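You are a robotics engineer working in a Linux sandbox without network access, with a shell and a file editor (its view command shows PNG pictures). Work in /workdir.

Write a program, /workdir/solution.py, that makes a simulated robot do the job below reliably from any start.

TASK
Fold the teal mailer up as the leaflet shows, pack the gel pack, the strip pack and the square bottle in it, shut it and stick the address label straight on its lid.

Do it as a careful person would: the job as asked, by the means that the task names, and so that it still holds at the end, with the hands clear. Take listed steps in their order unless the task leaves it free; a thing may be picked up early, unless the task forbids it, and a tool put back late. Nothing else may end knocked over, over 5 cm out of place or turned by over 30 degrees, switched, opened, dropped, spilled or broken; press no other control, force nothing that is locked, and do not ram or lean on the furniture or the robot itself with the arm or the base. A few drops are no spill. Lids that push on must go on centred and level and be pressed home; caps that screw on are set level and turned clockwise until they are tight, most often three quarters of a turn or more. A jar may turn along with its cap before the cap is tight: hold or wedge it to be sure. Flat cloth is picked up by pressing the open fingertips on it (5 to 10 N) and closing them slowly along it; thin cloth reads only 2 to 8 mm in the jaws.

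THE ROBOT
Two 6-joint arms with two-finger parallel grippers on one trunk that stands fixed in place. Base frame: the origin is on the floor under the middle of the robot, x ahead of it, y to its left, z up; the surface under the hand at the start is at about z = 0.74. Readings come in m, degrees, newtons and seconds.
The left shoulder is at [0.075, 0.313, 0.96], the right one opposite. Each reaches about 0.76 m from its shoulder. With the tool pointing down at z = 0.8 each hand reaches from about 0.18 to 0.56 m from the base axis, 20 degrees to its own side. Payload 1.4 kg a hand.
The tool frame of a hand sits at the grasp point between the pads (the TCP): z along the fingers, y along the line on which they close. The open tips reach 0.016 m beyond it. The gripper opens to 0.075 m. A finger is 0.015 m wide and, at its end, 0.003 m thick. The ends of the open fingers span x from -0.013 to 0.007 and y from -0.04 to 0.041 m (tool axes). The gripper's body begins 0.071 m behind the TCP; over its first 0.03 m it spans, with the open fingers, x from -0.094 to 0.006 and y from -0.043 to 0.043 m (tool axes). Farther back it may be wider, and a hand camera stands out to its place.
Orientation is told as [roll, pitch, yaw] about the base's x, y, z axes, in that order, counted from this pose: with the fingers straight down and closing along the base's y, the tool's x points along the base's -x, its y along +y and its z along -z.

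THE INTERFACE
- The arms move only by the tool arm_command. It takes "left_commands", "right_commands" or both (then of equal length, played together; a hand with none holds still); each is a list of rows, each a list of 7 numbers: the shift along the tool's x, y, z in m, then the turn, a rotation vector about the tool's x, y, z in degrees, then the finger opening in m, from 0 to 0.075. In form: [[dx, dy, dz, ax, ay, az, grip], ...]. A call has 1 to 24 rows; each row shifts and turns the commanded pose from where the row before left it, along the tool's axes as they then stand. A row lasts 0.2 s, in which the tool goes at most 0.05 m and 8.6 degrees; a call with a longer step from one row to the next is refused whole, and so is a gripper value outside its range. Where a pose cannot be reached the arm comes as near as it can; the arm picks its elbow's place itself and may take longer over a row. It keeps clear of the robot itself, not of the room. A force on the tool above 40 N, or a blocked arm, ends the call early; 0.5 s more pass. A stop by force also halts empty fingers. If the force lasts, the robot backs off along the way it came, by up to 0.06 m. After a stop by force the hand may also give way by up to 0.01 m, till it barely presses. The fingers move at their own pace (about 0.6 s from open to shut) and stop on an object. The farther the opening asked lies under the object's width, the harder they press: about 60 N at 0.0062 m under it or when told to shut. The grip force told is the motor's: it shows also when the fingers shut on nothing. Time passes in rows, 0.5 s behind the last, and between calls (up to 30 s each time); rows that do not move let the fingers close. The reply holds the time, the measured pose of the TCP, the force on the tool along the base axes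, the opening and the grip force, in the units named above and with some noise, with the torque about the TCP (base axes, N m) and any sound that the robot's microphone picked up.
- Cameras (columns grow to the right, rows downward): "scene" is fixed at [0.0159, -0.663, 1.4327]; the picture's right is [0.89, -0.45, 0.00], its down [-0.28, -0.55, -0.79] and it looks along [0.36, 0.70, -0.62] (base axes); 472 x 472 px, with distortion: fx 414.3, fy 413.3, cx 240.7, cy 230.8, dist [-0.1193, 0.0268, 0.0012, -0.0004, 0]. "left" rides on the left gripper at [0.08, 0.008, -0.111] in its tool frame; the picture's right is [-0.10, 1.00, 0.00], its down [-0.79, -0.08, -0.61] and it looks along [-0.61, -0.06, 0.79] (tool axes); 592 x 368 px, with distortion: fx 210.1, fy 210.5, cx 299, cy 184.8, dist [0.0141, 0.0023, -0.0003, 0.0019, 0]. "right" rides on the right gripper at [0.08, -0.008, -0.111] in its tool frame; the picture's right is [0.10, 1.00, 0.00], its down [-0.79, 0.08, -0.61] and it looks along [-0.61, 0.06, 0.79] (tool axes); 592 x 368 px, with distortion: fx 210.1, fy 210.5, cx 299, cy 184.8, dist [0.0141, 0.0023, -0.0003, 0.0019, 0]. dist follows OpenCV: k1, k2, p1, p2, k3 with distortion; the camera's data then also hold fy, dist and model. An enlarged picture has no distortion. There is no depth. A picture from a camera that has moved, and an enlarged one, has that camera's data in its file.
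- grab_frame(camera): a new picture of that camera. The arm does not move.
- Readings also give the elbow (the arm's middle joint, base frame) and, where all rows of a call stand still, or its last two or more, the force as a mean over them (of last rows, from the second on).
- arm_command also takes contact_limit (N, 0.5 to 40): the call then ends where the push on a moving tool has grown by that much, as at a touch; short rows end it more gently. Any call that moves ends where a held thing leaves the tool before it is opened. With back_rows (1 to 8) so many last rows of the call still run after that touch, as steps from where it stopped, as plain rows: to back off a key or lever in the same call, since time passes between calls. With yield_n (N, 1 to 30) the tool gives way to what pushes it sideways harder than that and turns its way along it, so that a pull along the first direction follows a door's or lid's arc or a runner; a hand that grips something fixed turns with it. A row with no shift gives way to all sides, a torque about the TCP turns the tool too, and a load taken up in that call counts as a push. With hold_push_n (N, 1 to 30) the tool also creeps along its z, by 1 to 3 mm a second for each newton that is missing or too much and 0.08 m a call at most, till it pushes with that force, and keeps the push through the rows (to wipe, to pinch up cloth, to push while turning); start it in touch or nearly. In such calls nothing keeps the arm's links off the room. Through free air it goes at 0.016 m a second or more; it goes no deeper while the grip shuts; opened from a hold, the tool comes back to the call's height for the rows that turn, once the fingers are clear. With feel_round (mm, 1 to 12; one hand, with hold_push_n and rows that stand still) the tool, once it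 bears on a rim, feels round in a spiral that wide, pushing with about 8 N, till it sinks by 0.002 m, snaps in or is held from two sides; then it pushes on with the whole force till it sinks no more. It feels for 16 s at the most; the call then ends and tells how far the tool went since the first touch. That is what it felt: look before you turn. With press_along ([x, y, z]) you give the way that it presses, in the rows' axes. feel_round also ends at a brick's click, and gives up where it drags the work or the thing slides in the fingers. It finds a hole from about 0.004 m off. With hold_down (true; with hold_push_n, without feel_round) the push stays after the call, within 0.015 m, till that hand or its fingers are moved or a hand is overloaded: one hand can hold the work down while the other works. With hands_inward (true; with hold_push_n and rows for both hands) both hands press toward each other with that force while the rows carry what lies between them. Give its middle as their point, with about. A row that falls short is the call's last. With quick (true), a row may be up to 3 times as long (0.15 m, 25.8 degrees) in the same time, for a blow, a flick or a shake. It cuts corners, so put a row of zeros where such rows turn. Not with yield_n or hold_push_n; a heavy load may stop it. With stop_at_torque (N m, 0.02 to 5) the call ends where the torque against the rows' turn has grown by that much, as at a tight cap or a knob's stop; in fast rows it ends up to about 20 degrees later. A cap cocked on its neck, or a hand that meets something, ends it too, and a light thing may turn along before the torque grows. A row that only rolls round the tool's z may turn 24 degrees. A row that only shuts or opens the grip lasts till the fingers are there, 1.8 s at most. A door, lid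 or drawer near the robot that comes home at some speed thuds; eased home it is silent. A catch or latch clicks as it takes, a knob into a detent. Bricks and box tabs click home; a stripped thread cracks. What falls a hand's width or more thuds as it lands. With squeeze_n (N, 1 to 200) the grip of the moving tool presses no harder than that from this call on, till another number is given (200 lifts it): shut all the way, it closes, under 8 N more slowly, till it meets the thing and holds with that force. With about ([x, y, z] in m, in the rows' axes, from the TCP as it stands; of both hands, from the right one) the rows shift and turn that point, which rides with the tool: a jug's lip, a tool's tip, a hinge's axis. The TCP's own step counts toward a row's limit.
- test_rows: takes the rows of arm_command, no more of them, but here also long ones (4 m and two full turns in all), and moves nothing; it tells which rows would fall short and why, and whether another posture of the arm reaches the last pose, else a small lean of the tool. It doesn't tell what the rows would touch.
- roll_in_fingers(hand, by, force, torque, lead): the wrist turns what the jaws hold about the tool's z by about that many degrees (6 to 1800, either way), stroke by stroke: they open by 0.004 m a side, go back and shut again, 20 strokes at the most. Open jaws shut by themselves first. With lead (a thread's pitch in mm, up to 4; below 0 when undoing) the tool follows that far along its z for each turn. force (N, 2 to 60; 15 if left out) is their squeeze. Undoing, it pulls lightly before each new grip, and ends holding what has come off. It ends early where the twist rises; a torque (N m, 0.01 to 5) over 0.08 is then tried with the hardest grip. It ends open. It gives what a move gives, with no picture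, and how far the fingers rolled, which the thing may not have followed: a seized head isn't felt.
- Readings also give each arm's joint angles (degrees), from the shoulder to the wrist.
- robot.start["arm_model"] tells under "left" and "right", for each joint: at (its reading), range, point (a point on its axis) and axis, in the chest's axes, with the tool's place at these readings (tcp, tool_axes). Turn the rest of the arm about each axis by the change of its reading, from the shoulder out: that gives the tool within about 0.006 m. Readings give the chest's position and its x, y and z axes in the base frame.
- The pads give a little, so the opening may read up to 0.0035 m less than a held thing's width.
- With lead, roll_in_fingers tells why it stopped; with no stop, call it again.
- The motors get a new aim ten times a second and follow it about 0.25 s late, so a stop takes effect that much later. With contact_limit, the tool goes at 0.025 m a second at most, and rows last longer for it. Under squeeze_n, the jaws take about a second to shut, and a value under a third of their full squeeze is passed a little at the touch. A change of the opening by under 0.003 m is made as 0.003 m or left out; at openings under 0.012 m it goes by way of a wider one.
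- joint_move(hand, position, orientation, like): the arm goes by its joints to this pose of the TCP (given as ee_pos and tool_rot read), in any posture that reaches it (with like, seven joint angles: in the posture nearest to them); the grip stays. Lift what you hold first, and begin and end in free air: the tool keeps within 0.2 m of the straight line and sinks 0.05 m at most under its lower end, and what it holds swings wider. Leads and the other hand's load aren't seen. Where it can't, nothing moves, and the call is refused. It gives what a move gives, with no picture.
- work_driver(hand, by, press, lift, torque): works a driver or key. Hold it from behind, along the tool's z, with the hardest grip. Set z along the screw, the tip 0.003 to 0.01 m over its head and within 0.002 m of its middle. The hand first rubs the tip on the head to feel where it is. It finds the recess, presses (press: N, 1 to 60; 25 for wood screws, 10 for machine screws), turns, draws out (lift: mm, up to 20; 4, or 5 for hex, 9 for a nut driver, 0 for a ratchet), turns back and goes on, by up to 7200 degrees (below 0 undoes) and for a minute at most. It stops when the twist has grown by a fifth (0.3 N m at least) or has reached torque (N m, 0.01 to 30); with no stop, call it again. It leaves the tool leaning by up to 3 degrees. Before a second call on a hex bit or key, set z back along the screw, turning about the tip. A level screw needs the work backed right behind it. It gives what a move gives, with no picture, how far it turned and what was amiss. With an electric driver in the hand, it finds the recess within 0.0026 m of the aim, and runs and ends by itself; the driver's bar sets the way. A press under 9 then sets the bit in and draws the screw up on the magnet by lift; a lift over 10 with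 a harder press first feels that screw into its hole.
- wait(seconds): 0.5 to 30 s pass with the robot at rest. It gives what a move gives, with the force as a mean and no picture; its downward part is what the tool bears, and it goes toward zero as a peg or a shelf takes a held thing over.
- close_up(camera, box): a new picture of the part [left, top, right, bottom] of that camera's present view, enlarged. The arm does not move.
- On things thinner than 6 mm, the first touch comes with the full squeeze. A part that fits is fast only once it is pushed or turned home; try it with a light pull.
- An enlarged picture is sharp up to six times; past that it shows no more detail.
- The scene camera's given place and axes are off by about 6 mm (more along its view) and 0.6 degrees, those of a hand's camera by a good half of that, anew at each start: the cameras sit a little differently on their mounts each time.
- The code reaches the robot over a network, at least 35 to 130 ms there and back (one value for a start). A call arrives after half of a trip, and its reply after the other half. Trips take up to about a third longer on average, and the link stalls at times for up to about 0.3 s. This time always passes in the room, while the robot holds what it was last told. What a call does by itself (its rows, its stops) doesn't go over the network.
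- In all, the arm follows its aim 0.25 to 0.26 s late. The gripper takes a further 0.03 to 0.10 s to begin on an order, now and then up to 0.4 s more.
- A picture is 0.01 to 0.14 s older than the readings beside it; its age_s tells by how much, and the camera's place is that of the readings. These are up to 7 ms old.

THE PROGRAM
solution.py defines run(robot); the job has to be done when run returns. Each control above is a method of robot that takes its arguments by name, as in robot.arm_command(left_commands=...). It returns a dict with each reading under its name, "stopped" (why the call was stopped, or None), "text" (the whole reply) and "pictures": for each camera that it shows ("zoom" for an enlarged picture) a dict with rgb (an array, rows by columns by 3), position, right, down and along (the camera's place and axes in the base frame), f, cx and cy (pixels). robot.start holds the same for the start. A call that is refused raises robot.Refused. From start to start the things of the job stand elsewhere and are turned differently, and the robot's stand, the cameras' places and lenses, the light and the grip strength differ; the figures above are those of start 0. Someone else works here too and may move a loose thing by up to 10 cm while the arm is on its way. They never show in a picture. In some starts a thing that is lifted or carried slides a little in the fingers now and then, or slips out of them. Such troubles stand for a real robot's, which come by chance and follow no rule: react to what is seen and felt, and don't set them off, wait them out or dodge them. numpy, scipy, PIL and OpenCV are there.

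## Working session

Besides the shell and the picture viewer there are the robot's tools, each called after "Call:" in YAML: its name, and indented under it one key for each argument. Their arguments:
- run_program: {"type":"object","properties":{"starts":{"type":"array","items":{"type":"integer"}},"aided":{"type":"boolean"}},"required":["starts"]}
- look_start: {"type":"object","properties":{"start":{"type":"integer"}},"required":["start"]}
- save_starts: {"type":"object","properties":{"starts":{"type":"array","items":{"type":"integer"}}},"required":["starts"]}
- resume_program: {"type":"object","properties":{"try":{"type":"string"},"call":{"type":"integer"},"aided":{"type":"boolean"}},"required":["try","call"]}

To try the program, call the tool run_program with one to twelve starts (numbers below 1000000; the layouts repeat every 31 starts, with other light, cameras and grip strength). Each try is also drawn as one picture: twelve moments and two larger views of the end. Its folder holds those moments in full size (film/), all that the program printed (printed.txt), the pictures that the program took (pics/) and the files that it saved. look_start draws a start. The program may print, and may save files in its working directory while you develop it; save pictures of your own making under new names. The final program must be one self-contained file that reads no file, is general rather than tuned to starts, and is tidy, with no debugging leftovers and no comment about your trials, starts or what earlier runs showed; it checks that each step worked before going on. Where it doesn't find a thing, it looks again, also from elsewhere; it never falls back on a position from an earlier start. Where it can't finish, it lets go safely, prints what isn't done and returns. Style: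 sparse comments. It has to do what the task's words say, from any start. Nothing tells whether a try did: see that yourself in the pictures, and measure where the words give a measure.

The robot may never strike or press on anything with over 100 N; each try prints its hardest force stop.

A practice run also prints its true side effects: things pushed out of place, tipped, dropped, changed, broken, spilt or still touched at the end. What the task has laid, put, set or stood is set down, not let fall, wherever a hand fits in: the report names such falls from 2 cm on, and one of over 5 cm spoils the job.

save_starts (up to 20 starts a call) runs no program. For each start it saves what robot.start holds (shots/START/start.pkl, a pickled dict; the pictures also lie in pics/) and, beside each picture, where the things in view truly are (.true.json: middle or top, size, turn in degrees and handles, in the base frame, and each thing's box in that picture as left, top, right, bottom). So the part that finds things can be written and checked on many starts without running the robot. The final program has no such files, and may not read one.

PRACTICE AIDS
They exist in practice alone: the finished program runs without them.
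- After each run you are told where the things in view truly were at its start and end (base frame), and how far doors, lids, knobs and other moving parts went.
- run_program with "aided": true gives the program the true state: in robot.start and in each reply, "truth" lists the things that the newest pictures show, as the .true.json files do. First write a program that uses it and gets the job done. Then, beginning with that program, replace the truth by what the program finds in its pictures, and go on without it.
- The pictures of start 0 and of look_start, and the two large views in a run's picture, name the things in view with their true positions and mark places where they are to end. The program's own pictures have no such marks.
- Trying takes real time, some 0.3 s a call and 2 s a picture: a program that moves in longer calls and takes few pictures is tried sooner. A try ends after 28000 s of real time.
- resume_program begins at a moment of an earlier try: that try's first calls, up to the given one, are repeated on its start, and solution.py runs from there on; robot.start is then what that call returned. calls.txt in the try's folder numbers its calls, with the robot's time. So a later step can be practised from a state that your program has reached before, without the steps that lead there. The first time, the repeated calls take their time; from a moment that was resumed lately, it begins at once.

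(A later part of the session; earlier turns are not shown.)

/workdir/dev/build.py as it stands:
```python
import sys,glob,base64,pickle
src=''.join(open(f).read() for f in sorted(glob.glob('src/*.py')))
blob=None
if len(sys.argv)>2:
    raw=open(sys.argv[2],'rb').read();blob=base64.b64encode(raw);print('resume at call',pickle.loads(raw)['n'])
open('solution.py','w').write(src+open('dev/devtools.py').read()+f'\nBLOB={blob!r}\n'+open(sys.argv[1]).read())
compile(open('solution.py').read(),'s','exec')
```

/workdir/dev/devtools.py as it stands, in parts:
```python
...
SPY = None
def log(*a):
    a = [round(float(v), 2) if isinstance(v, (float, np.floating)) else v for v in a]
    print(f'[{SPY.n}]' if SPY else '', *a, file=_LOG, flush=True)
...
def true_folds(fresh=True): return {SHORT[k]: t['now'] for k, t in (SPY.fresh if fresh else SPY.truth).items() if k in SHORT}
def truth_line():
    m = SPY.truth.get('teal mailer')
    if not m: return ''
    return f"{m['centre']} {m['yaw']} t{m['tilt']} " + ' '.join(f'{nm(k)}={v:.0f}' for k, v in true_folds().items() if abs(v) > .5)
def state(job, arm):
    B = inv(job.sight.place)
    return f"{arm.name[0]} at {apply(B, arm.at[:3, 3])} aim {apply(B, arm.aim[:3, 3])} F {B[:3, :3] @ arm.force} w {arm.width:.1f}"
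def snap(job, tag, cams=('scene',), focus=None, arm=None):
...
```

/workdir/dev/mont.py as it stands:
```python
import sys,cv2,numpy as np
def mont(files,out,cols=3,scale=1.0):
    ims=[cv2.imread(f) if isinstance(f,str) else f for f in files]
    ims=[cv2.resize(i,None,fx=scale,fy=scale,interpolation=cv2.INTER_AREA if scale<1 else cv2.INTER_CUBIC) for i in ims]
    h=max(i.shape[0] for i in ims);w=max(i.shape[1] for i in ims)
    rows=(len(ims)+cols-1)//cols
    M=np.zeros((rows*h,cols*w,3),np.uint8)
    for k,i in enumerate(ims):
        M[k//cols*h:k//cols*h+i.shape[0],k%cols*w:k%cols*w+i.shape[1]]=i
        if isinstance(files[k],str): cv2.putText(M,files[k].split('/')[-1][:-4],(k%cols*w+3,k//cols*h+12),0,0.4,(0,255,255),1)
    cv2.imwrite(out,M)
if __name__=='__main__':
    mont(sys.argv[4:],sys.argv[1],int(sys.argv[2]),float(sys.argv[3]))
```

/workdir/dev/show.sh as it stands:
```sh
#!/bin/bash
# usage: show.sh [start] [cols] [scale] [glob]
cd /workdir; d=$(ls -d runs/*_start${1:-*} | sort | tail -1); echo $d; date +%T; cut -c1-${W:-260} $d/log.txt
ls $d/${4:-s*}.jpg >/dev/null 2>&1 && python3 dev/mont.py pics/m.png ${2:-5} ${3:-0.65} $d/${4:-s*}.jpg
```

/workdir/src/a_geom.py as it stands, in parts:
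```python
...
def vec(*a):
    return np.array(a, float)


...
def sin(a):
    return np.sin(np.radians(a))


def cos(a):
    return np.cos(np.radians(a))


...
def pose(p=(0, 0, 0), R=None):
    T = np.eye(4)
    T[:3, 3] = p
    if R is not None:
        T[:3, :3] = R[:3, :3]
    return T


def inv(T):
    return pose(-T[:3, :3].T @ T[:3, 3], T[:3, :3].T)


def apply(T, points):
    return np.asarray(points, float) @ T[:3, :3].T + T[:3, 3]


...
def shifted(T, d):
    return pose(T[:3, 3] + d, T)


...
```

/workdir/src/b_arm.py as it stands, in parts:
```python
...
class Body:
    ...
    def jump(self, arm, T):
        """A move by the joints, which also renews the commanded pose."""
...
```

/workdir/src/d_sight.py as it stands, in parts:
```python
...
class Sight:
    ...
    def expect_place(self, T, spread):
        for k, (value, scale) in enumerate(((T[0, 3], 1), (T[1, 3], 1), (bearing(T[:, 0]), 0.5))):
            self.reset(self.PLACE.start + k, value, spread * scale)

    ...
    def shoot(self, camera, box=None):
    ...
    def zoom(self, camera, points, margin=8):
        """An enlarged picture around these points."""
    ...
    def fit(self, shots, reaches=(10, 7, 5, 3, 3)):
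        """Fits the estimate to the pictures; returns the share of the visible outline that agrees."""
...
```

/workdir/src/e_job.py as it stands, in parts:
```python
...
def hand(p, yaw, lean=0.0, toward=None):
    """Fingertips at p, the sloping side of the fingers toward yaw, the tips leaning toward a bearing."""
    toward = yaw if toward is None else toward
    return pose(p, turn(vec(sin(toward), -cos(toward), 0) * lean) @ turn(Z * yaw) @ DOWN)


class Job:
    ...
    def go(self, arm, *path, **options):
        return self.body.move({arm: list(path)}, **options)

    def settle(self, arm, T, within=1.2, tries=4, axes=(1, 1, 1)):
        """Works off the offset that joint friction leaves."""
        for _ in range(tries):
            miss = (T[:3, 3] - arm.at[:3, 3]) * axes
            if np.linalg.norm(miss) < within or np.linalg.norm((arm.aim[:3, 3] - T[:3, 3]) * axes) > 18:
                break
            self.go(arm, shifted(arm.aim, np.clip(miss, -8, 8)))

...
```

View /workdir/pics/m.png

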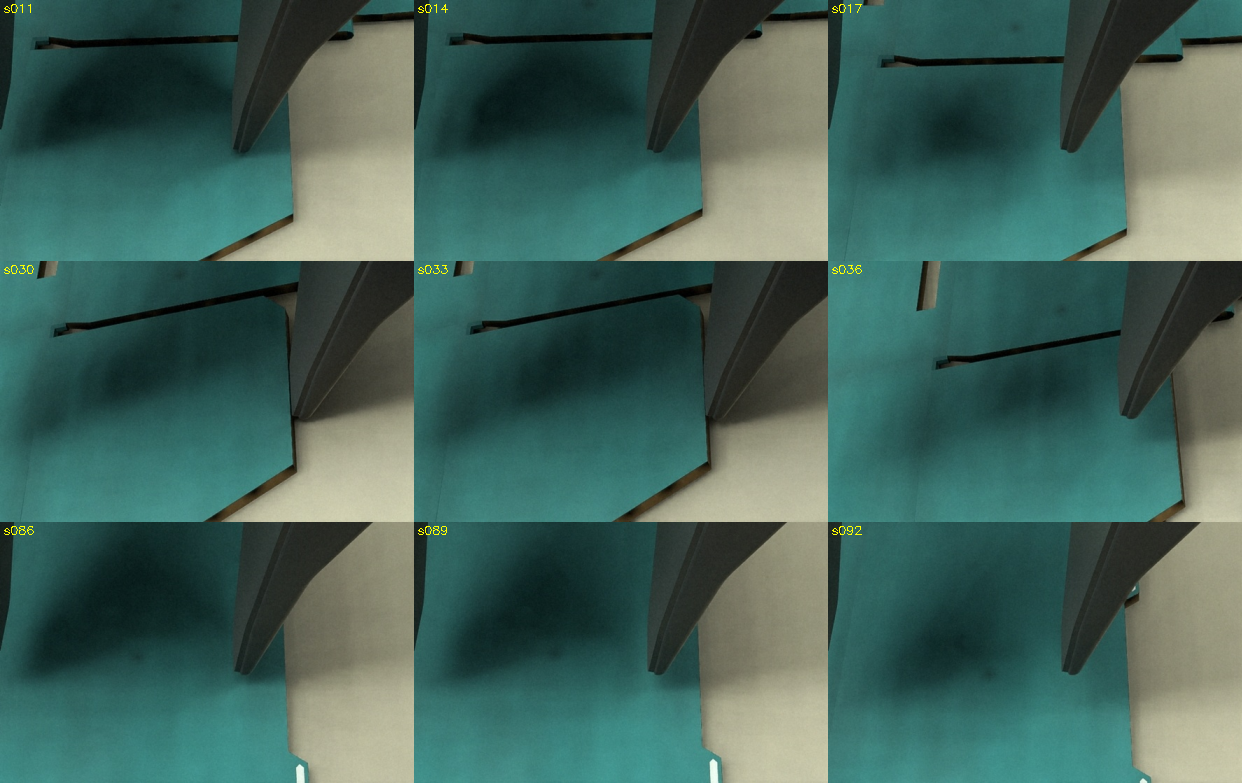

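```bash
cd /workdir; cat > exp/e2.py <<'E'
def experiment(job):
    S=job.sight;L,R=job.left,job.right
    job.go(L,shifted(L.aim,(0,0,-12)))
    def trial(name,y,hinge,edge,yaw,lean,g,push,off,pic=False,top=35):
        S.expect_place(S.place,3)
        B=S.place
        def H(x,y,z): return B@hand((x,y,z),yaw,lean,180)@pose(-vec(*off))
        def tip(): return apply(inv(B)@R.at,off)
        job.go(R,(H(edge+8,y,60),g))
        job.body.jump(R,H(edge+8,y,25))
        S.fit([S.shoot('right')]);B=S.place
        job.go(R,H(edge+6,y,-2),speed=40)
        job.settle(R,H(edge+6,y,-1),1.6,2)
        out=[f'{tip()} aim {apply(inv(B)@R.aim,off)}']
        z0=min(-3,apply(inv(B)@R.aim,off)[2]+2)
        def step(x,z,**k):
            job.go(R,H(x,y,z),speed=25,**k)
            f=true_folds();out.append(f"{tip()[[0,2]]}F{(B[:3,:3].T@R.force)[[0,2]].round(0)}"+','.join(f'{f.get(n,-9):.0f}' for n in name))
        step(edge-push,z0)
        r=edge-push-hinge
        for i,z in enumerate((3,8,13,19,25)):
            step(hinge+np.sqrt(max(r*r-z*z,0)),z)
            if pic and i in(1,4): pz()
        step(hinge+np.sqrt(max(r*r-z*z,0))-8,z-5)
        log(name[0],yaw,lean,g,push,' '.join(out))
        job.go(R,H(edge+15,y,25),H(edge+15,y,60));log('   after',truth_line())
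    def pz():
        s=S.zoom('right',apply(R.at,[(0,-40,0),(0,10,0)]),25);cv2.imwrite(f's{SPY.n:03d}.jpg',s.rgb[::-1,::-1,::-1].astype('u1'))
    fe=[('back ear',1),'back']
    trial(fe,77,95,143,90,13,0,20,(0,3,0),True)
    trial(fe,77,95,143,90,0,0,20,(0,3,0))
    trial(fe,77,95,143,90,5,50,20,(0,-25,0),True)
    trial(fe,77,95,143,90,15,50,20,(0,-25,0))
    trial(fe,77,95,143,15,0,0,20,(5,0,0),True)
E
python3 dev/build.py exp/e2.py runs/007_start4/state_cal.pkl
```

```text
resume at call 25
```

Call:
resume_program:
  try: "runs/007_start4"
  call: 25
  aided: true

```text
start 4: the program ran to its end; ended at 102 s after 73 calls; force stops 0; side effects: wj mailer is still touched; picture: runs/009_start4/film.png
truly, at the start (base frame, m): teal mailer middle [0.367, -0.011, 0.741], turned -109.0 degrees; gel pack middle [0.449, 0.292, 0.748], turned -144.0 degrees; teal mailer inside top [0.371, -0.012, 0.743], turned -109.0 degrees; strip pack middle [0.58, 0.221, 0.748], turned 51.0 degrees; square bottle middle [0.371, 0.397, 0.755], turned -44.0 degrees; address label middle [0.366, -0.377, 0.815], turned -80.0 degrees; label feeder middle [0.402, -0.37, 0.777], turned -80.0 degrees; teal mailer right inner wall middle [0.304, -0.192, 0.741], turned to 0.0 degrees (shut 90.0, open 0.0); teal mailer right wall top middle [0.314, -0.162, 0.741], turned to 0.0 degrees (shut 90.0, open 0.0); manifold lid middle [0.293, 0.774, 0.765], turned -90.0 degrees; teal mailer right outer wall middle [0.325, -0.131, 0.741], turned to -0.0 degrees (shut 90.0, open 0.0); teal mailer right back ear middle [0.405, -0.15, 0.741], turned to 0.0 degrees (shut 90.0, open 0.0); teal mailer right lid wing middle [0.487, -0.168, 0.741], turned to 0.0 degrees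 (shut 90.0, open 0.0); teal mailer right front ear middle [0.251, -0.096, 0.741], turned to -0.0 degrees (shut 90.0, open 0.0); stopcock holder middle [0.4, 0.79, 0.748], turned -90.0 degrees
truly, at the end (base frame, m): teal mailer middle [0.37, -0.012, 0.741], turned -109.0 degrees; gel pack middle [0.449, 0.292, 0.748], turned -144.0 degrees; teal mailer inside top [0.374, -0.014, 0.743], turned -109.0 degrees; strip pack middle [0.58, 0.221, 0.748], turned 51.0 degrees; square bottle middle [0.371, 0.397, 0.755], turned -44.0 degrees; address label middle [0.366, -0.377, 0.815], turned -80.0 degrees; teal mailer right back ear middle [0.41, -0.147, 0.756], turned to 36.5 degrees (shut 90.0, open 0.0); teal mailer left outer wall middle [0.412, 0.108, 0.742], turned to 0.0 degrees (shut 90.0, open 0.0); teal mailer back wall middle [0.449, -0.04, 0.741], turned to -0.0 degrees (shut 90.0, open 0.0); teal mailer front wall middle [0.292, 0.015, 0.742], turned to 0.0 degrees (shut 90.0, open 0.0); teal mailer right wall top middle [0.318, -0.164, 0.742], turned to -0.0 degrees (shut 90.0, open 0.0); teal mailer left back ear middle [0.486, 0.073, 0.742], turned to 0.0 degrees (shut 90.0, open 0.0); teal mailer right inner wall middle [0.307, -0.194, 0.742], turned to -0.0 degrees (shut 90.0, open 0.0); teal mailer left front ear middle [0.332, 0.126, 0.742], turned to 0.0 degrees (shut 90.0, open 0.0); teal mailer left wall top middle [0.422, 0.139, 0.742], turned to -0.0 degrees (shut 90.0, open 0.0); teal mailer right outer wall middle [0.328, -0.133, 0.742], turned to 0.0 degrees (shut 90.0, open 0.0)
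truly, parts that move: teal mailer right inner wall turns from 90 (shut) to 0 (open) degrees: 0 at the start, 0 to 0 on the way, -0 at the end; teal mailer right wall top turns from 90 (shut) to 0 (open) degrees: 0 at the start, 0 to 0 on the way, -0 at the end; teal mailer right outer wall turns from 90 (shut) to 0 (open) degrees: -0 at the start, -0 to -0 on the way, 0 at the end; teal mailer right back ear turns from 90 (shut) to 0 (open) degrees: 0 at the start, 0 to 77.8 on the way, 36.5 at the end; teal mailer right lid wing turns from 90 (shut) to 0 (open) degrees: 0 at the start, 0 to 0 on the way, 0 at the end; teal mailer right front ear turns from 90 (shut) to 0 (open) degrees: -0 at the start, -0 to -0 on the way, -0 at the end; teal mailer left outer wall turns from 90 (shut) to 0 (open) degrees: 0 at the start, 0 to 0 on the way, 0 at the end; teal mailer back wall turns from 90 (shut) to 0 (open) degrees: 0 at the start, 0 to 0 on the way, -0 at the end
```

```bash
cd /workdir; W=500 dev/show.sh 4 3 0.7
```

```text
runs/009_start4
18:04:50
[16] ('back ear', 1) 90 13 0 20 [149.7  77.7  -1. ] aim [148.3  73.6  -5.3] [142.1  -1.2]F[6. 3.]-0,0 [142.1  -0.7]F[ 5. -0.]0,0 [141.9  -0.2]F[ 4. -1.]0,0 [141.8   1.8]F[ 4. -1.]2,0 [141.    7.4]F[ 5. -2.]9,0 [139.7  11.5]F[ 7. -1.]14,0 [108.   18.6]F[ 0. -0.]0,0
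[17]    after [0.369, -0.012, 0.741] -109.0 t0 
[29] ('back ear', 1) 90 0 0 20 [147.9  77.9  -1.3] aim [150.1  74.7  -5.6] [142.   -1.6]F[3. 1.]0,0 [142.1  -0. ]F[ 4. -0.]1,0 [141.9   1.3]F[4. 0.]3,0 [141.6   4. ]F[ 4. -1.]6,0 [140.3   9.7]F[ 4. -1.]12,0 [137.9  16.5]F[5. 0.]20,0 [135.3  21.6]F[8. 1.]26,0
[30]    after [0.369, -0.012, 0.741] -109.0 t0 beR=8
[44] ('back ear', 1) 90 5 50 20 [148.3  77.6  -0.9] aim [148.1  73.1  -6.3] [142.3  -0. ]F[5. 2.]9,0 [142.1   1.4]F[5. 0.]10,0 [141.9   4. ]F[4. 0.]13,0 [141.3   6.1]F[ 4. -0.]15,0 [139.3  12.2]F[ 4. -1.]22,0 [136.1  18.6]F[ 4. -1.]31,0 [132.2  23.5]F[7. 4.]38,-0
[45]    after [0.37, -0.012, 0.741] -109.0 t0 beR=15
[57] ('back ear', 1) 90 15 50 20 [149.3  77.2  -0.8] aim [150.3  74.5  -4.6] [138.3  -0.7]F[6. 3.]15,0 [138.2   0.7]F[3. 1.]16,0 [137.8   2.5]F[ 4. -0.]19,0 [136.8   5. ]F[ 2. -1.]22,0 [134.1  10.7]F[ 3. -1.]29,0 [127.6  16.5]F[4. 0.]42,0 [114.   20.5]F[3. 1.]60,-0
[58]    after [0.37, -0.012, 0.741] -109.0 t0 beR=27
[72] ('back ear', 1) 15 0 0 20 [148.4  77.5  -0.9] aim [149.7  74.3  -5.6] [141.5  -1.3]F[6. 4.]27,-0 [141.2  -0.4]F[5. 0.]28,-0 [140.7   1.6]F[4. 2.]30,-0 [137.8   6.1]F[4. 1.]36,-0 [132.9  12.4]F[3. 0.]45,-0 [124.7  19.4]F[2. 2.]58,-0 [108.4  23.8]F[2. 2.]78,-0
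[73]    after [0.37, -0.012, 0.741] -109.0 t0 beR=36
[73] real 109.26 cpu 1.88
```

View /workdir/pics/m.png

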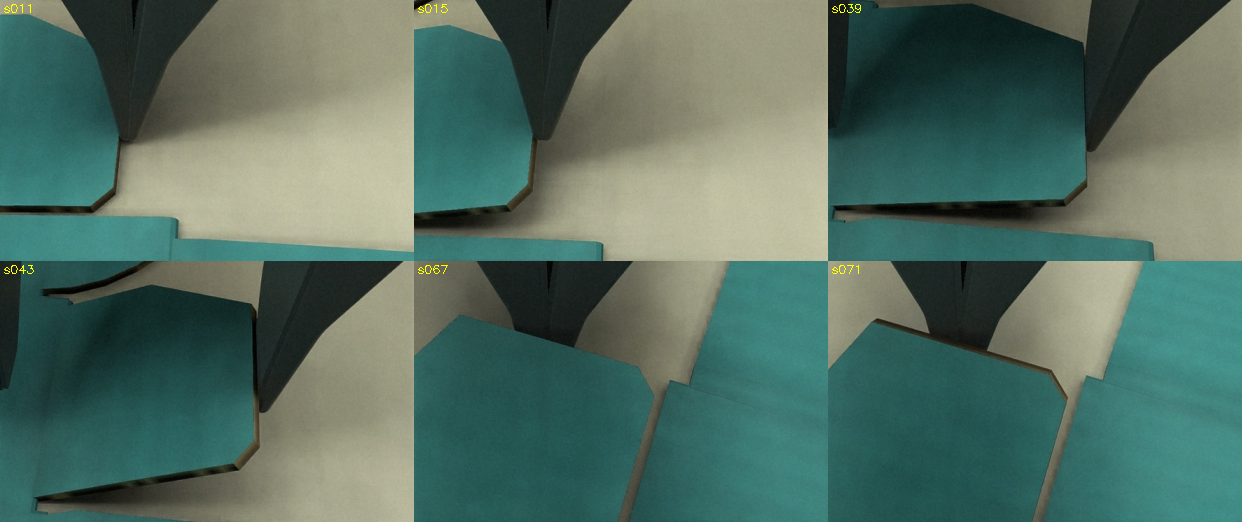

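```bash
cd /workdir; cat > exp/e3.py <<'E'
def experiment(job):
    S=job.sight;L,R=job.left,job.right
    job.go(L,shifted(L.aim,(0,0,-12)))
    B=S.place
    def H(x,y,z,lean=0): return B@hand((x,y,z),90,lean,180)
    def ang(name): f=true_folds();return ','.join(f'{f.get(n,-9):.0f}' for n in name)
    def scoop(name,y,hinge,edge,push=22,top=30):
        job.go(R,H(edge+11,y,70))
        job.body.jump(R,H(edge+11,y,25))
        job.go(R,H(edge+9,y,-6),speed=40)
        r=edge+3-push-hinge
        job.go(R,H(edge+3-push,y,-4),*[H(hinge+np.sqrt(r*r-z*z) if r>60 else hinge+r-z*.15,y,z) for z in np.linspace(0,top,6)],speed=25)
        log('scoop',ang(name),state(job,R))
        job.go(R,H(edge+12,y,top),H(edge+12,y,3));log('free',ang(name))
    def arc(name,y,hinge,r,a0,a1,hold=0):
        job.go(R,*[H(hinge+r*cos(a)+3,y,2+r*sin(a)) for a in np.linspace(a0,a1,8)],speed=50)
        a=ang(name);st=state(job,R)
        if hold: job.robot.wait(seconds=hold)
        job.go(R,*[H(hinge+r*cos(a)+3,y,2+r*sin(a)) for a in np.linspace(a1,a0,6)],speed=80)
        log('arc',a1,hold,a,'->',ang(name),st)
    n=[('back ear',1),'back']
    scoop(n,77,95,143)
    job.go(R,H(125,77,4),H(122,77,15),speed=30);log(ang(n))
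    arc(n,77,95,28,25,90)
    arc(n,77,95,28,25,90)
    arc(n,77,95,28,25,90,30)
    arc(n,77,95,28,25,120)
    arc(n,77,95,28,25,150)
    arc(n,77,95,28,25,185)
    snap(job,'a',('right',))
    job.robot.wait(seconds=30);log(ang(n))
    job.robot.wait(seconds=30);log(ang(n))
    arc(n,77,95,28,25,195,20)
    job.go(R,H(140,77,80))
    job.go(R,H(200,0,80));snap(job,'b',('right',))
    n=[('inner',1),('top',1),('outer',1)]
    scoop(n,0,98,218,22,45)
    snap(job,'c',('right',))
    for x,z in((205,4),(195,20),(170,40),(140,55),(110,60)):
        job.go(R,H(x,0,z),speed=40);log(ang(n),state(job,R))
    snap(job,'d',('right',))
    job.go(R,H(190,0,60));snap(job,'e',('right',))
    log(truth_line())
E
python3 dev/build.py exp/e3.py runs/007_start4/state_cal.pkl
```

```text
resume at call 25
```

Call:
resume_program:
  try: "runs/007_start4"
  call: 25
  aided: true

```text
start 4: the program ran to its end; ended at 209 s after 44 calls; force stops 0; side effects: wj mailer is still touched; picture: runs/010_start4/film.png
truly, at the start (base frame, m): teal mailer middle [0.367, -0.011, 0.741], turned -109.0 degrees; gel pack middle [0.449, 0.292, 0.748], turned -144.0 degrees; teal mailer inside top [0.371, -0.012, 0.743], turned -109.0 degrees; strip pack middle [0.58, 0.221, 0.748], turned 51.0 degrees; square bottle middle [0.371, 0.397, 0.755], turned -44.0 degrees; address label middle [0.366, -0.377, 0.815], turned -80.0 degrees; label feeder middle [0.402, -0.37, 0.777], turned -80.0 degrees; teal mailer right inner wall middle [0.304, -0.192, 0.741], turned to 0.0 degrees (shut 90.0, open 0.0); teal mailer right wall top middle [0.314, -0.162, 0.741], turned to 0.0 degrees (shut 90.0, open 0.0); manifold lid middle [0.293, 0.774, 0.765], turned -90.0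 degrees; teal mailer right outer wall middle [0.325, -0.131, 0.741], turned to -0.0 degrees (shut 90.0, open 0.0); teal mailer right back ear middle [0.405, -0.15, 0.741], turned to 0.0 degrees (shut 90.0, open 0.0); teal mailer right lid wing middle [0.487, -0.168, 0.741], turned to 0.0 degrees (shut 90.0, open 0.0); teal mailer right front ear middle [0.251, -0.096, 0.741], turned to -0.0 degrees (shut 90.0, open 0.0); stopcock holder middle [0.4, 0.79, 0.748], turned -90.0 degrees
truly, at the end (base frame, m): teal mailer middle [0.37, -0.014, 0.741], turned -110.0 degrees; gel pack middle [0.449, 0.292, 0.748], turned -144.0 degrees; teal mailer inside top [0.374, -0.015, 0.743], turned -110.0 degrees; strip pack middle [0.58, 0.221, 0.748], turned 51.0 degrees; square bottle middle [0.371, 0.397, 0.755], turned -44.0 degrees; address label middle [0.366, -0.377, 0.815], turned -80.0 degrees; teal mailer right inner wall middle [0.306, -0.194, 0.742], turned to 0.7 degrees (shut 90.0, open 0.0); teal mailer left outer wall middle [0.413, 0.107, 0.741], turned to 0.0 degrees (shut 90.0, open 0.0); teal mailer right wall top middle [0.317, -0.164, 0.742], turned to 0.6 degrees (shut 90.0, open 0.0); teal mailer right outer wall middle [0.328, -0.134, 0.742], turned to 0.1 degrees (shut 90.0, open 0.0); teal mailer back wall middle [0.449, -0.042, 0.741], turned to 0.0 degrees (shut 90.0, open 0.0); teal mailer front wall middle [0.292, 0.014, 0.742], turned to 0.0 degrees (shut 90.0, open 0.0); teal mailer left back ear middle [0.487, 0.071, 0.742], turned to 0.0 degrees (shut 90.0, open 0.0); teal mailer left front ear middle [0.333, 0.126, 0.742], turned to -0.0 degrees (shut 90.0, open 0.0); teal mailer left wall top middle [0.424, 0.137, 0.742], turned to -0.0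 degrees (shut 90.0, open 0.0); teal mailer right front ear middle [0.254, -0.098, 0.742], turned to -0.0 degrees (shut 90.0, open 0.0)
truly, parts that move: teal mailer right inner wall turns from 90 (shut) to 0 (open) degrees: 0 at the start, 0 to 0.7 on the way, 0.7 at the end; teal mailer right wall top turns from 90 (shut) to 0 (open) degrees: 0 at the start, 0 to 0.6 on the way, 0.6 at the end; teal mailer right outer wall turns from 90 (shut) to 0 (open) degrees: -0 at the start, -0 to 0.1 on the way, 0.1 at the end; teal mailer right back ear turns from 90 (shut) to 0 (open) degrees: 0 at the start, 0 to 0 on the way, 0 at the end; teal mailer right lid wing turns from 90 (shut) to 0 (open) degrees: 0 at the start, 0 to 0 on the way, 0 at the end; teal mailer right front ear turns from 90 (shut) to 0 (open) degrees: -0 at the start, -0 to -0 on the way, -0 at the end; teal mailer left outer wall turns from 90 (shut) to 0 (open) degrees: 0 at the start, 0 to 0 on the way, 0 at the end; teal mailer back wall turns from 90 (shut) to 0 (open) degrees: 0 at the start, 0 to 0 on the way, 0 at the end
```

```bash
cd /workdir; W=500 dev/show.sh 4 3 0.7
```

```text
runs/010_start4
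18:09:38
[6] scoop 0,0 r at [126.6  75.7  23.2] aim [119.5  77.   30. ] F [-1.6  1.8 -1.4] w 0.0
[7] free 0,0
[8] 0,0
[10] arc 90 0 0,0 -> 0,0 r at [100.7  79.1  32.9] aim [98. 77. 30.] F [ 2.  -1.5  1. ] w 0.0
[12] arc 90 0 0,0 -> 0,0 r at [100.2  80.1  33.4] aim [98. 77. 30.] F [ 2.7 -1.4  0.5] w 0.0
[15] arc 90 30 0,0 -> 0,0 r at [100.1  80.2  32.8] aim [98. 77. 30.] F [ 2.1 -1.6  0.2] w 0.0
[17] arc 120 0 0,0 -> 0,0 r at [86.9 79.5 28.3] aim [84.  77.  26.2] F [ 1.  -0.6 -0. ] w 0.0
[19] arc 150 0 0,0 -> 0,0 r at [76.9 78.9 18.8] aim [73.8 77.  16. ] F [ 2.3 -3.1  0.5] w 0.0
[21] arc 185 0 0,0 -> 0,0 r at [73.3 78.8  3.6] aim [70.1 77.  -0.4] F [1.3 0.2 0.5] w 0.0
[22] a [0.369, -0.013, 0.741] -109.0 t0  | 
[23] 0,0
[24] 0,0
[27] arc 195 20 0,-0 -> 0,-0 r at [73.4 79.1  0.9] aim [71.  77.  -5.2] F [ 2.7 -3.1  3.9] w 0.0
[30] b [0.37, -0.013, 0.741] -110.0 t0  | 
[34] scoop 1,1,0 r at [193.6  -1.1  40.4] aim [188.4   0.   45. ] F [ 1.  -0.2 -1.3] w 0.0
[35] free 1,1,0
[36] c [0.37, -0.014, 0.741] -110.0 t0 iR=1 tR=1 | 
[37] 1,1,0 r at [207.7   1.4   5.3] aim [205.   0.   4.] F [ 0.9 -1.6  1.4] w 0.0
[38] 1,1,0 r at [200.2  -2.1  16. ] aim [195.   0.  20.] F [ 0.   0.9 -1.8] w 0.0
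[39] 1,1,0 r at [174.9  -0.9  35.5] aim [170.  -0.  40.] F [-0.1  0.9 -1.7] w 0.0
[40] 1,1,0 r at [142.6   1.2  55.8] aim [140.   0.  55.] F [ 3.5 -2.1  0.9] w 0.0
[41] 1,1,0 r at [112.3   0.2  60.2] aim [110.   0.  60.] F [ 2.3 -0.8  0.7] w 0.0
[42] d [0.37, -0.014, 0.741] -110.0 t0 tR=1 iR=1 | 
[44] e [0.37, -0.014, 0.741] -110.0 t0 iR=1 tR=1 | 
[44] [0.37, -0.014, 0.741] -110.0 t0 iR=1 tR=1
[44] real 217.83 cpu 1.2
```

View /workdir/pics/m.png

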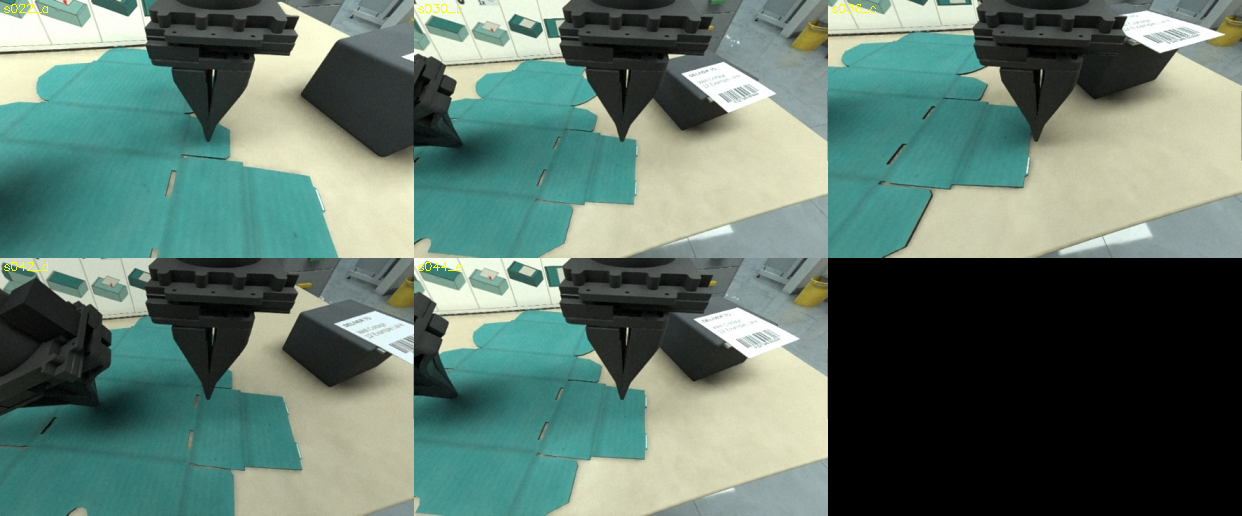

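```bash
cd /workdir; ls; ls runs src dev exp; wc -l src/*.py dev/*.py exp/*.py
```

```text
dev
exp
pics
runs
shots
solution.py
src
start0
dev:
build.py
calib.pkl
calib.py
calib2.py
devtools.py
geom.py
mont.py
rect.py
show.sh
summ.py
t.py
tips.py

exp:
e1.py
e2.py
e3.py

runs:
003_start4
004_start4
005_start14
005_start4
005_start6
006_start6
007_start4
008_start4
009_start4
010_start4

src:
a_geom.py
b_arm.py
c_model.py
d_sight.py
e_job.py
   83 src/a_geom.py
  130 src/b_arm.py
   75 src/c_model.py
  290 src/d_sight.py
   54 src/e_job.py
    7 dev/build.py
   68 dev/calib.py
   36 dev/calib2.py
   72 dev/devtools.py
   20 dev/geom.py
   13 dev/mont.py
   16 dev/rect.py
   13 dev/summ.py
   10 dev/t.py
   24 dev/tips.py
   25 exp/e1.py
   34 exp/e2.py
   43 exp/e3.py
 1013 total
```

```bash
cd /workdir; cat src/a_geom.py src/b_arm.py src/c_model.py
```

```text
"""Folds the teal mailer, packs it, shuts it and labels it. Lengths in mm, angles in degrees."""
import cv2
import numpy as np
from scipy.optimize import least_squares
from scipy.spatial.transform import Rotation

X, Y, Z = np.eye(3)
DOWN = np.diag([-1.0, 1.0, -1.0])
TABLE = 740.0


class Failure(Exception):
    pass


# ---------------------------------------------------------------- geometry

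def vec(*a):
    return np.array(a, float)


def unit(v):
    v = np.asarray(v, float)
    return v / np.maximum(np.linalg.norm(v, axis=-1, keepdims=True), 1e-12)


def sin(a):
    return np.sin(np.radians(a))


def cos(a):
    return np.cos(np.radians(a))


def bearing(v):
    return float(np.degrees(np.arctan2(v[1], v[0])))


def wrap(a, period=360.0):
    return (a + period / 2) % period - period / 2


def turn(rotvec):
    return cv2.Rodrigues(np.radians(np.asarray(rotvec, float)))[0]


def rotvec(R):
    return Rotation.from_matrix(R[:3, :3]).as_rotvec(degrees=True)


def pose(p=(0, 0, 0), R=None):
    T = np.eye(4)
    T[:3, 3] = p
    if R is not None:
        T[:3, :3] = R[:3, :3]
    return T


def inv(T):
    return pose(-T[:3, :3].T @ T[:3, 3], T[:3, :3].T)


def apply(T, points):
    return np.asarray(points, float) @ T[:3, :3].T + T[:3, 3]


def about(point, rv):
    R = turn(rv)
    return pose(point - R @ point, R)


def flat(x, y, yaw, z=TABLE):
    return pose((x, y, z), turn(Z * yaw))


def shifted(T, d):
    return pose(T[:3, 3] + d, T)


def blend(A, B, t):
    return pose(A[:3, 3] + t * (B[:3, 3] - A[:3, 3]), A[:3, :3] @ turn(t * rotvec(inv(A) @ B)))


# ---------------------------------------------------------------- arms

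WRIST = vec(-44.0, 0, -166.3)
TIP = vec(0, 0, 16.0)
UPPER, FORE, FORE_RISE, DROP = 264.0, np.hypot(245, 60), bearing((245, 60)), 74.0
LOW = vec(-140, -88, 20, -88, -88, -118)
HIGH = vec(140, 118, 175, 88, 88, 118)
SIDE = {'left': 1, 'right': -1}


def forward(side, q):
    """Pose of the fingertips for joint angles q."""
    pitch, rise = q[1] + q[2] + q[3] - 180, 90 + FORE_RISE - q[1] - q[2]
    r = 20 + UPPER * sin(q[1]) + FORE * cos(rise) - DROP * sin(pitch)
    z = 960 + UPPER * cos(q[1]) + FORE * sin(rise) - DROP * cos(pitch)
    R = turn(Z * q[0]) @ turn(Y * pitch) @ turn(X * q[4]) @ turn(Z * q[5]) @ DOWN
    return pose(vec(60 + r * cos(q[0]), 300 * side + r * sin(q[0]), z) + R @ (TIP - WRIST), R)


def inverse(side, T):
    """Joint angles for a fingertip pose, and the room left to the nearest limit."""
    w = apply(T, WRIST - TIP) - (60, 300 * side, 960)
    swing = bearing(w)
    R = turn(-Z * swing) @ T[:3, :3] @ DOWN
    pitch = bearing((R[2, 2], R[0, 2]))
    lean = -np.degrees(np.arcsin(np.clip(R[1, 2], -1, 1)))
    r, z = np.hypot(w[0], w[1]) - 20 + DROP * sin(pitch), w[2] + DROP * cos(pitch)
    d = np.hypot(r, z)
    up = bearing((r, z)) + np.degrees(np.arccos(min(1, (UPPER ** 2 + d * d - FORE ** 2) / (2 * UPPER * d))))
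    rise = bearing((r - UPPER * cos(up), z - UPPER * sin(up)))
    q = vec(swing, 90 - up, FORE_RISE + up - rise, pitch + 90 - FORE_RISE + rise, lean, bearing((R[1, 1], R[1, 0])))
    return q, min((q - LOW).min(), (HIGH - q).min()) + min(0, UPPER + FORE - d)


class Arm:
    """One arm. Its poses are those of the point between the fingertips."""

    def __init__(self, name, reading):
        self.name, self.side = name, SIDE[name]
        self.bias = np.zeros(6)
        self.note(reading)
        self.sent, self.grip = self.read, min(75.0, self.width)

    def note(self, reading):
        R = Rotation.from_euler('xyz', reading[self.name + '_tool_rot'], degrees=True).as_matrix() @ DOWN
        self.read = pose(np.array(reading[self.name + '_ee_pos']) * 1000, R) @ pose(TIP)
        self.width = reading[self.name + '_grip_width'] * 1000
        self.force = np.array(reading.get(self.name + '_mean force', reading[self.name + '_force']))

    def to_true(self, T, bias=None):
        q = inverse(self.side, T)[0]
        return forward(self.side, q + (self.bias if bias is None else bias)) @ inv(forward(self.side, q)) @ T

    def to_read(self, T):
        return self.to_true(T, -self.bias)

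    def room(self, T):
        return inverse(self.side, self.to_read(T))[1]

    @property
    def at(self):
        return self.to_true(self.read)

    @property
    def aim(self):
        return self.to_true(self.sent)


def row(A, B, grip):
    step = pose(TIP) @ inv(A) @ B @ pose(-TIP)
    return [*map(float, step[:3, 3] / 1000), *map(float, rotvec(step)), float(np.clip(grip, 0, 75)) / 1000]


class Body:
    """Sends fingertip paths of one or both arms to the robot."""

    def __init__(self, robot):
        self.robot = robot
        self.left, self.right = Arm('left', robot.start), Arm('right', robot.start)
        self.heard = []

    def note(self, reply):
        self.left.note(reply)
        self.right.note(reply)
        return reply

    def move(self, paths, speed=150, spin=40, rest=0, **options):
        """paths: arm -> list of poses or (pose, opening); the lists are played in step."""
        tracks = {arm: [(arm.sent, arm.grip)] for arm in paths}
        for k in range(max(map(len, paths.values()))):
            legs, n = {}, 1
            for arm, path in paths.items():
                A, g = tracks[arm][-1]
                goal = path[min(k, len(path) - 1)]
                B, h = goal if isinstance(goal, tuple) else (goal, g)
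                B = arm.to_read(B)
                step = row(A, B, h)
                n = max(n, np.linalg.norm(step[:3]) * 5000 / speed, np.linalg.norm(step[3:6]) * 5 / spin)
                legs[arm] = A, B, g, h
            n = int(np.ceil(n - 1e-6))
            for arm, (A, B, g, h) in legs.items():
                tracks[arm] += [(blend(A, B, i / n), g + (h - g) * i / n) for i in range(1, n + 1)]
        for track in tracks.values():
            track += track[-1:] * rest
        for i in range(1, len(track), 24):
            rows = {arm.name + '_commands': [row(t[j - 1][0], *t[j]) for j in range(i, min(i + 24, len(t)))]
                    for arm, t in tracks.items()}
            reply = self.note(self.robot.arm_command(**rows, **options))
            for arm, t in tracks.items():
                arm.sent, arm.grip = t[min(i + 24, len(t)) - 1]
                if reply['stopped'] or 'hold_push_n' in options:
                    arm.sent = arm.read
            if reply['stopped']:
                break
        return reply

    def jump(self, arm, T):
        """A move by the joints, which also renews the commanded pose."""
        goal = arm.to_read(T)
        angles = Rotation.from_matrix(goal[:3, :3] @ DOWN).as_euler('xyz', degrees=True)
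        try:
            reply = self.robot.joint_move(hand=arm.name, position=(apply(goal, -TIP) / 1000).tolist(),
                                          orientation=angles.tolist())
        except self.robot.Refused:
            return False
        self.note(reply)
        arm.sent = arm.read if reply['stopped'] else goal
        return not reply['stopped']


# ---------------------------------------------------------------- the mailer
# Its frame: origin under the middle of the floor, x to the right, y toward the lid.

HALF = 1.5


def mirrored(half):
    return half + [(-x, y) for x, y in half[::-1]]


def die_cut():
    """name -> (parent, point on the crease, outward direction, outline) in the flat blank."""
    ear = [(95, 56.8), (139.5, 56.8), (143.3, 61), (143.3, 93), (119, 107.3), (95, 109)]
    wing = [(87, 114.3), (92, 114.7), (100, 117.3), (110, 124.5), (120, 135), (128.5, 146.5), (135, 157),
            (135, 191.7), (87, 208.8)]
    flap = [(81.8, 216), (81.8, 246), (80, 254.5), (75.4, 260.7), (69.2, 265), (61, 267)]
    panels = {'floor': (None, (0, 0), (0, 0), mirrored([(98.3, -54), (98.3, 54)])),
              'front': ('floor', (0, -54), (0, -1), mirrored([(95, -111.3), (95, -54)])),
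              'back': ('floor', (0, 54), (0, 1), mirrored([(95, 54), (95, 112)])),
              'lid': ('back', (0, 112), (0, 1), mirrored([(87, 112), (87, 216)])),
              'flap': ('lid', (0, 216), (0, 1), mirrored(flap))}
    for s in (1, -1):
        parts = {'front ear': ('front', 95, [(x, -y) for x, y in ear[::-1]]),
                 'back ear': ('back', 95, ear),
                 'wing': ('lid', 87, wing),
                 'outer': ('floor', 98.3, [(98.3, -55), (156.3, -55), (156.3, 55), (98.3, 55)]),
                 'top': (('outer', s), 156.3, [(156.3, -51), (163, -50.7), (163, 50.7), (156.3, 51)]),
                 'inner': (('top', s), 163, [(163, -50.7), (218.1, -48.4), (218.1, 48.4), (163, 50.7)])}
        for name, (parent, at, outline) in parts.items():
            panels[name, s] = parent, (s * at, 0), (s, 0), [(s * x, y) for x, y in outline[::s]]
    return {name: (parent, vec(*at, HALF), vec(*out, 0), np.array([(*p, HALF) for p in outline]))
            for name, (parent, at, out, outline) in panels.items()}


PANELS = die_cut()
NAMES = list(PANELS)
CREASES = NAMES[1:]


def frames(angles):
    """Where the folds take each panel, in the mailer's frame."""
    out = {'floor': np.eye(4)}
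    for name in CREASES:
        parent, at, outward, _ = PANELS[name]
        out[name] = out[parent] @ about(at, vec(outward[1], -outward[0], 0) * angles.get(name, 0))
    return out


def cut_edges(step=4.0):
    """Points along the cut edges: panel index, place and outward direction."""
    found = []
    for k, (name, (_, _, _, outline)) in enumerate(PANELS.items()):
        for a, b in zip(outline, np.roll(outline, -1, 0)):
            n, d = int(np.linalg.norm(b - a) / step), unit(b - a)
            out = vec(d[1], -d[0], 0)
            for t in (np.arange(n) + 0.5) / max(n, 1):
                p = a + t * (b - a)
                joined = any(cv2.pointPolygonTest(o[3][:, :2].astype('f4'), tuple((p + out / 2)[:2]), False) >= 0
                             for o in PANELS.values())
                notch, tab = name == 'front' and abs(p[0]) < 12, abs(p[0]) > 218 and 16 < abs(p[1]) < 40
                if not (joined or notch or tab):
                    found.append((k, p, out))
    for s in (1, -1):
        for t in (1, -1):
            for y in (21, 26, 31, 36):
                found += [(0, vec(s * 88.8, t * y, HALF), s * X), (0, vec(s * 93.6, t * y, HALF), -s * X)]
            found += [(0, vec(s * 91.2, t * 16.8, HALF), t * Y), (0, vec(s * 91.2, t * 39.6, HALF), -t * Y)]
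    for a in (30, 60, 90, 120, 150):
        found.append((1, vec(10.4 * cos(a), 10.4 * sin(a) - 111.3, HALF), -vec(cos(a), sin(a), 0)))
    return [np.array(column) for column in zip(*found)]


EDGE_PANEL, EDGE_AT, EDGE_OUT = cut_edges()
```

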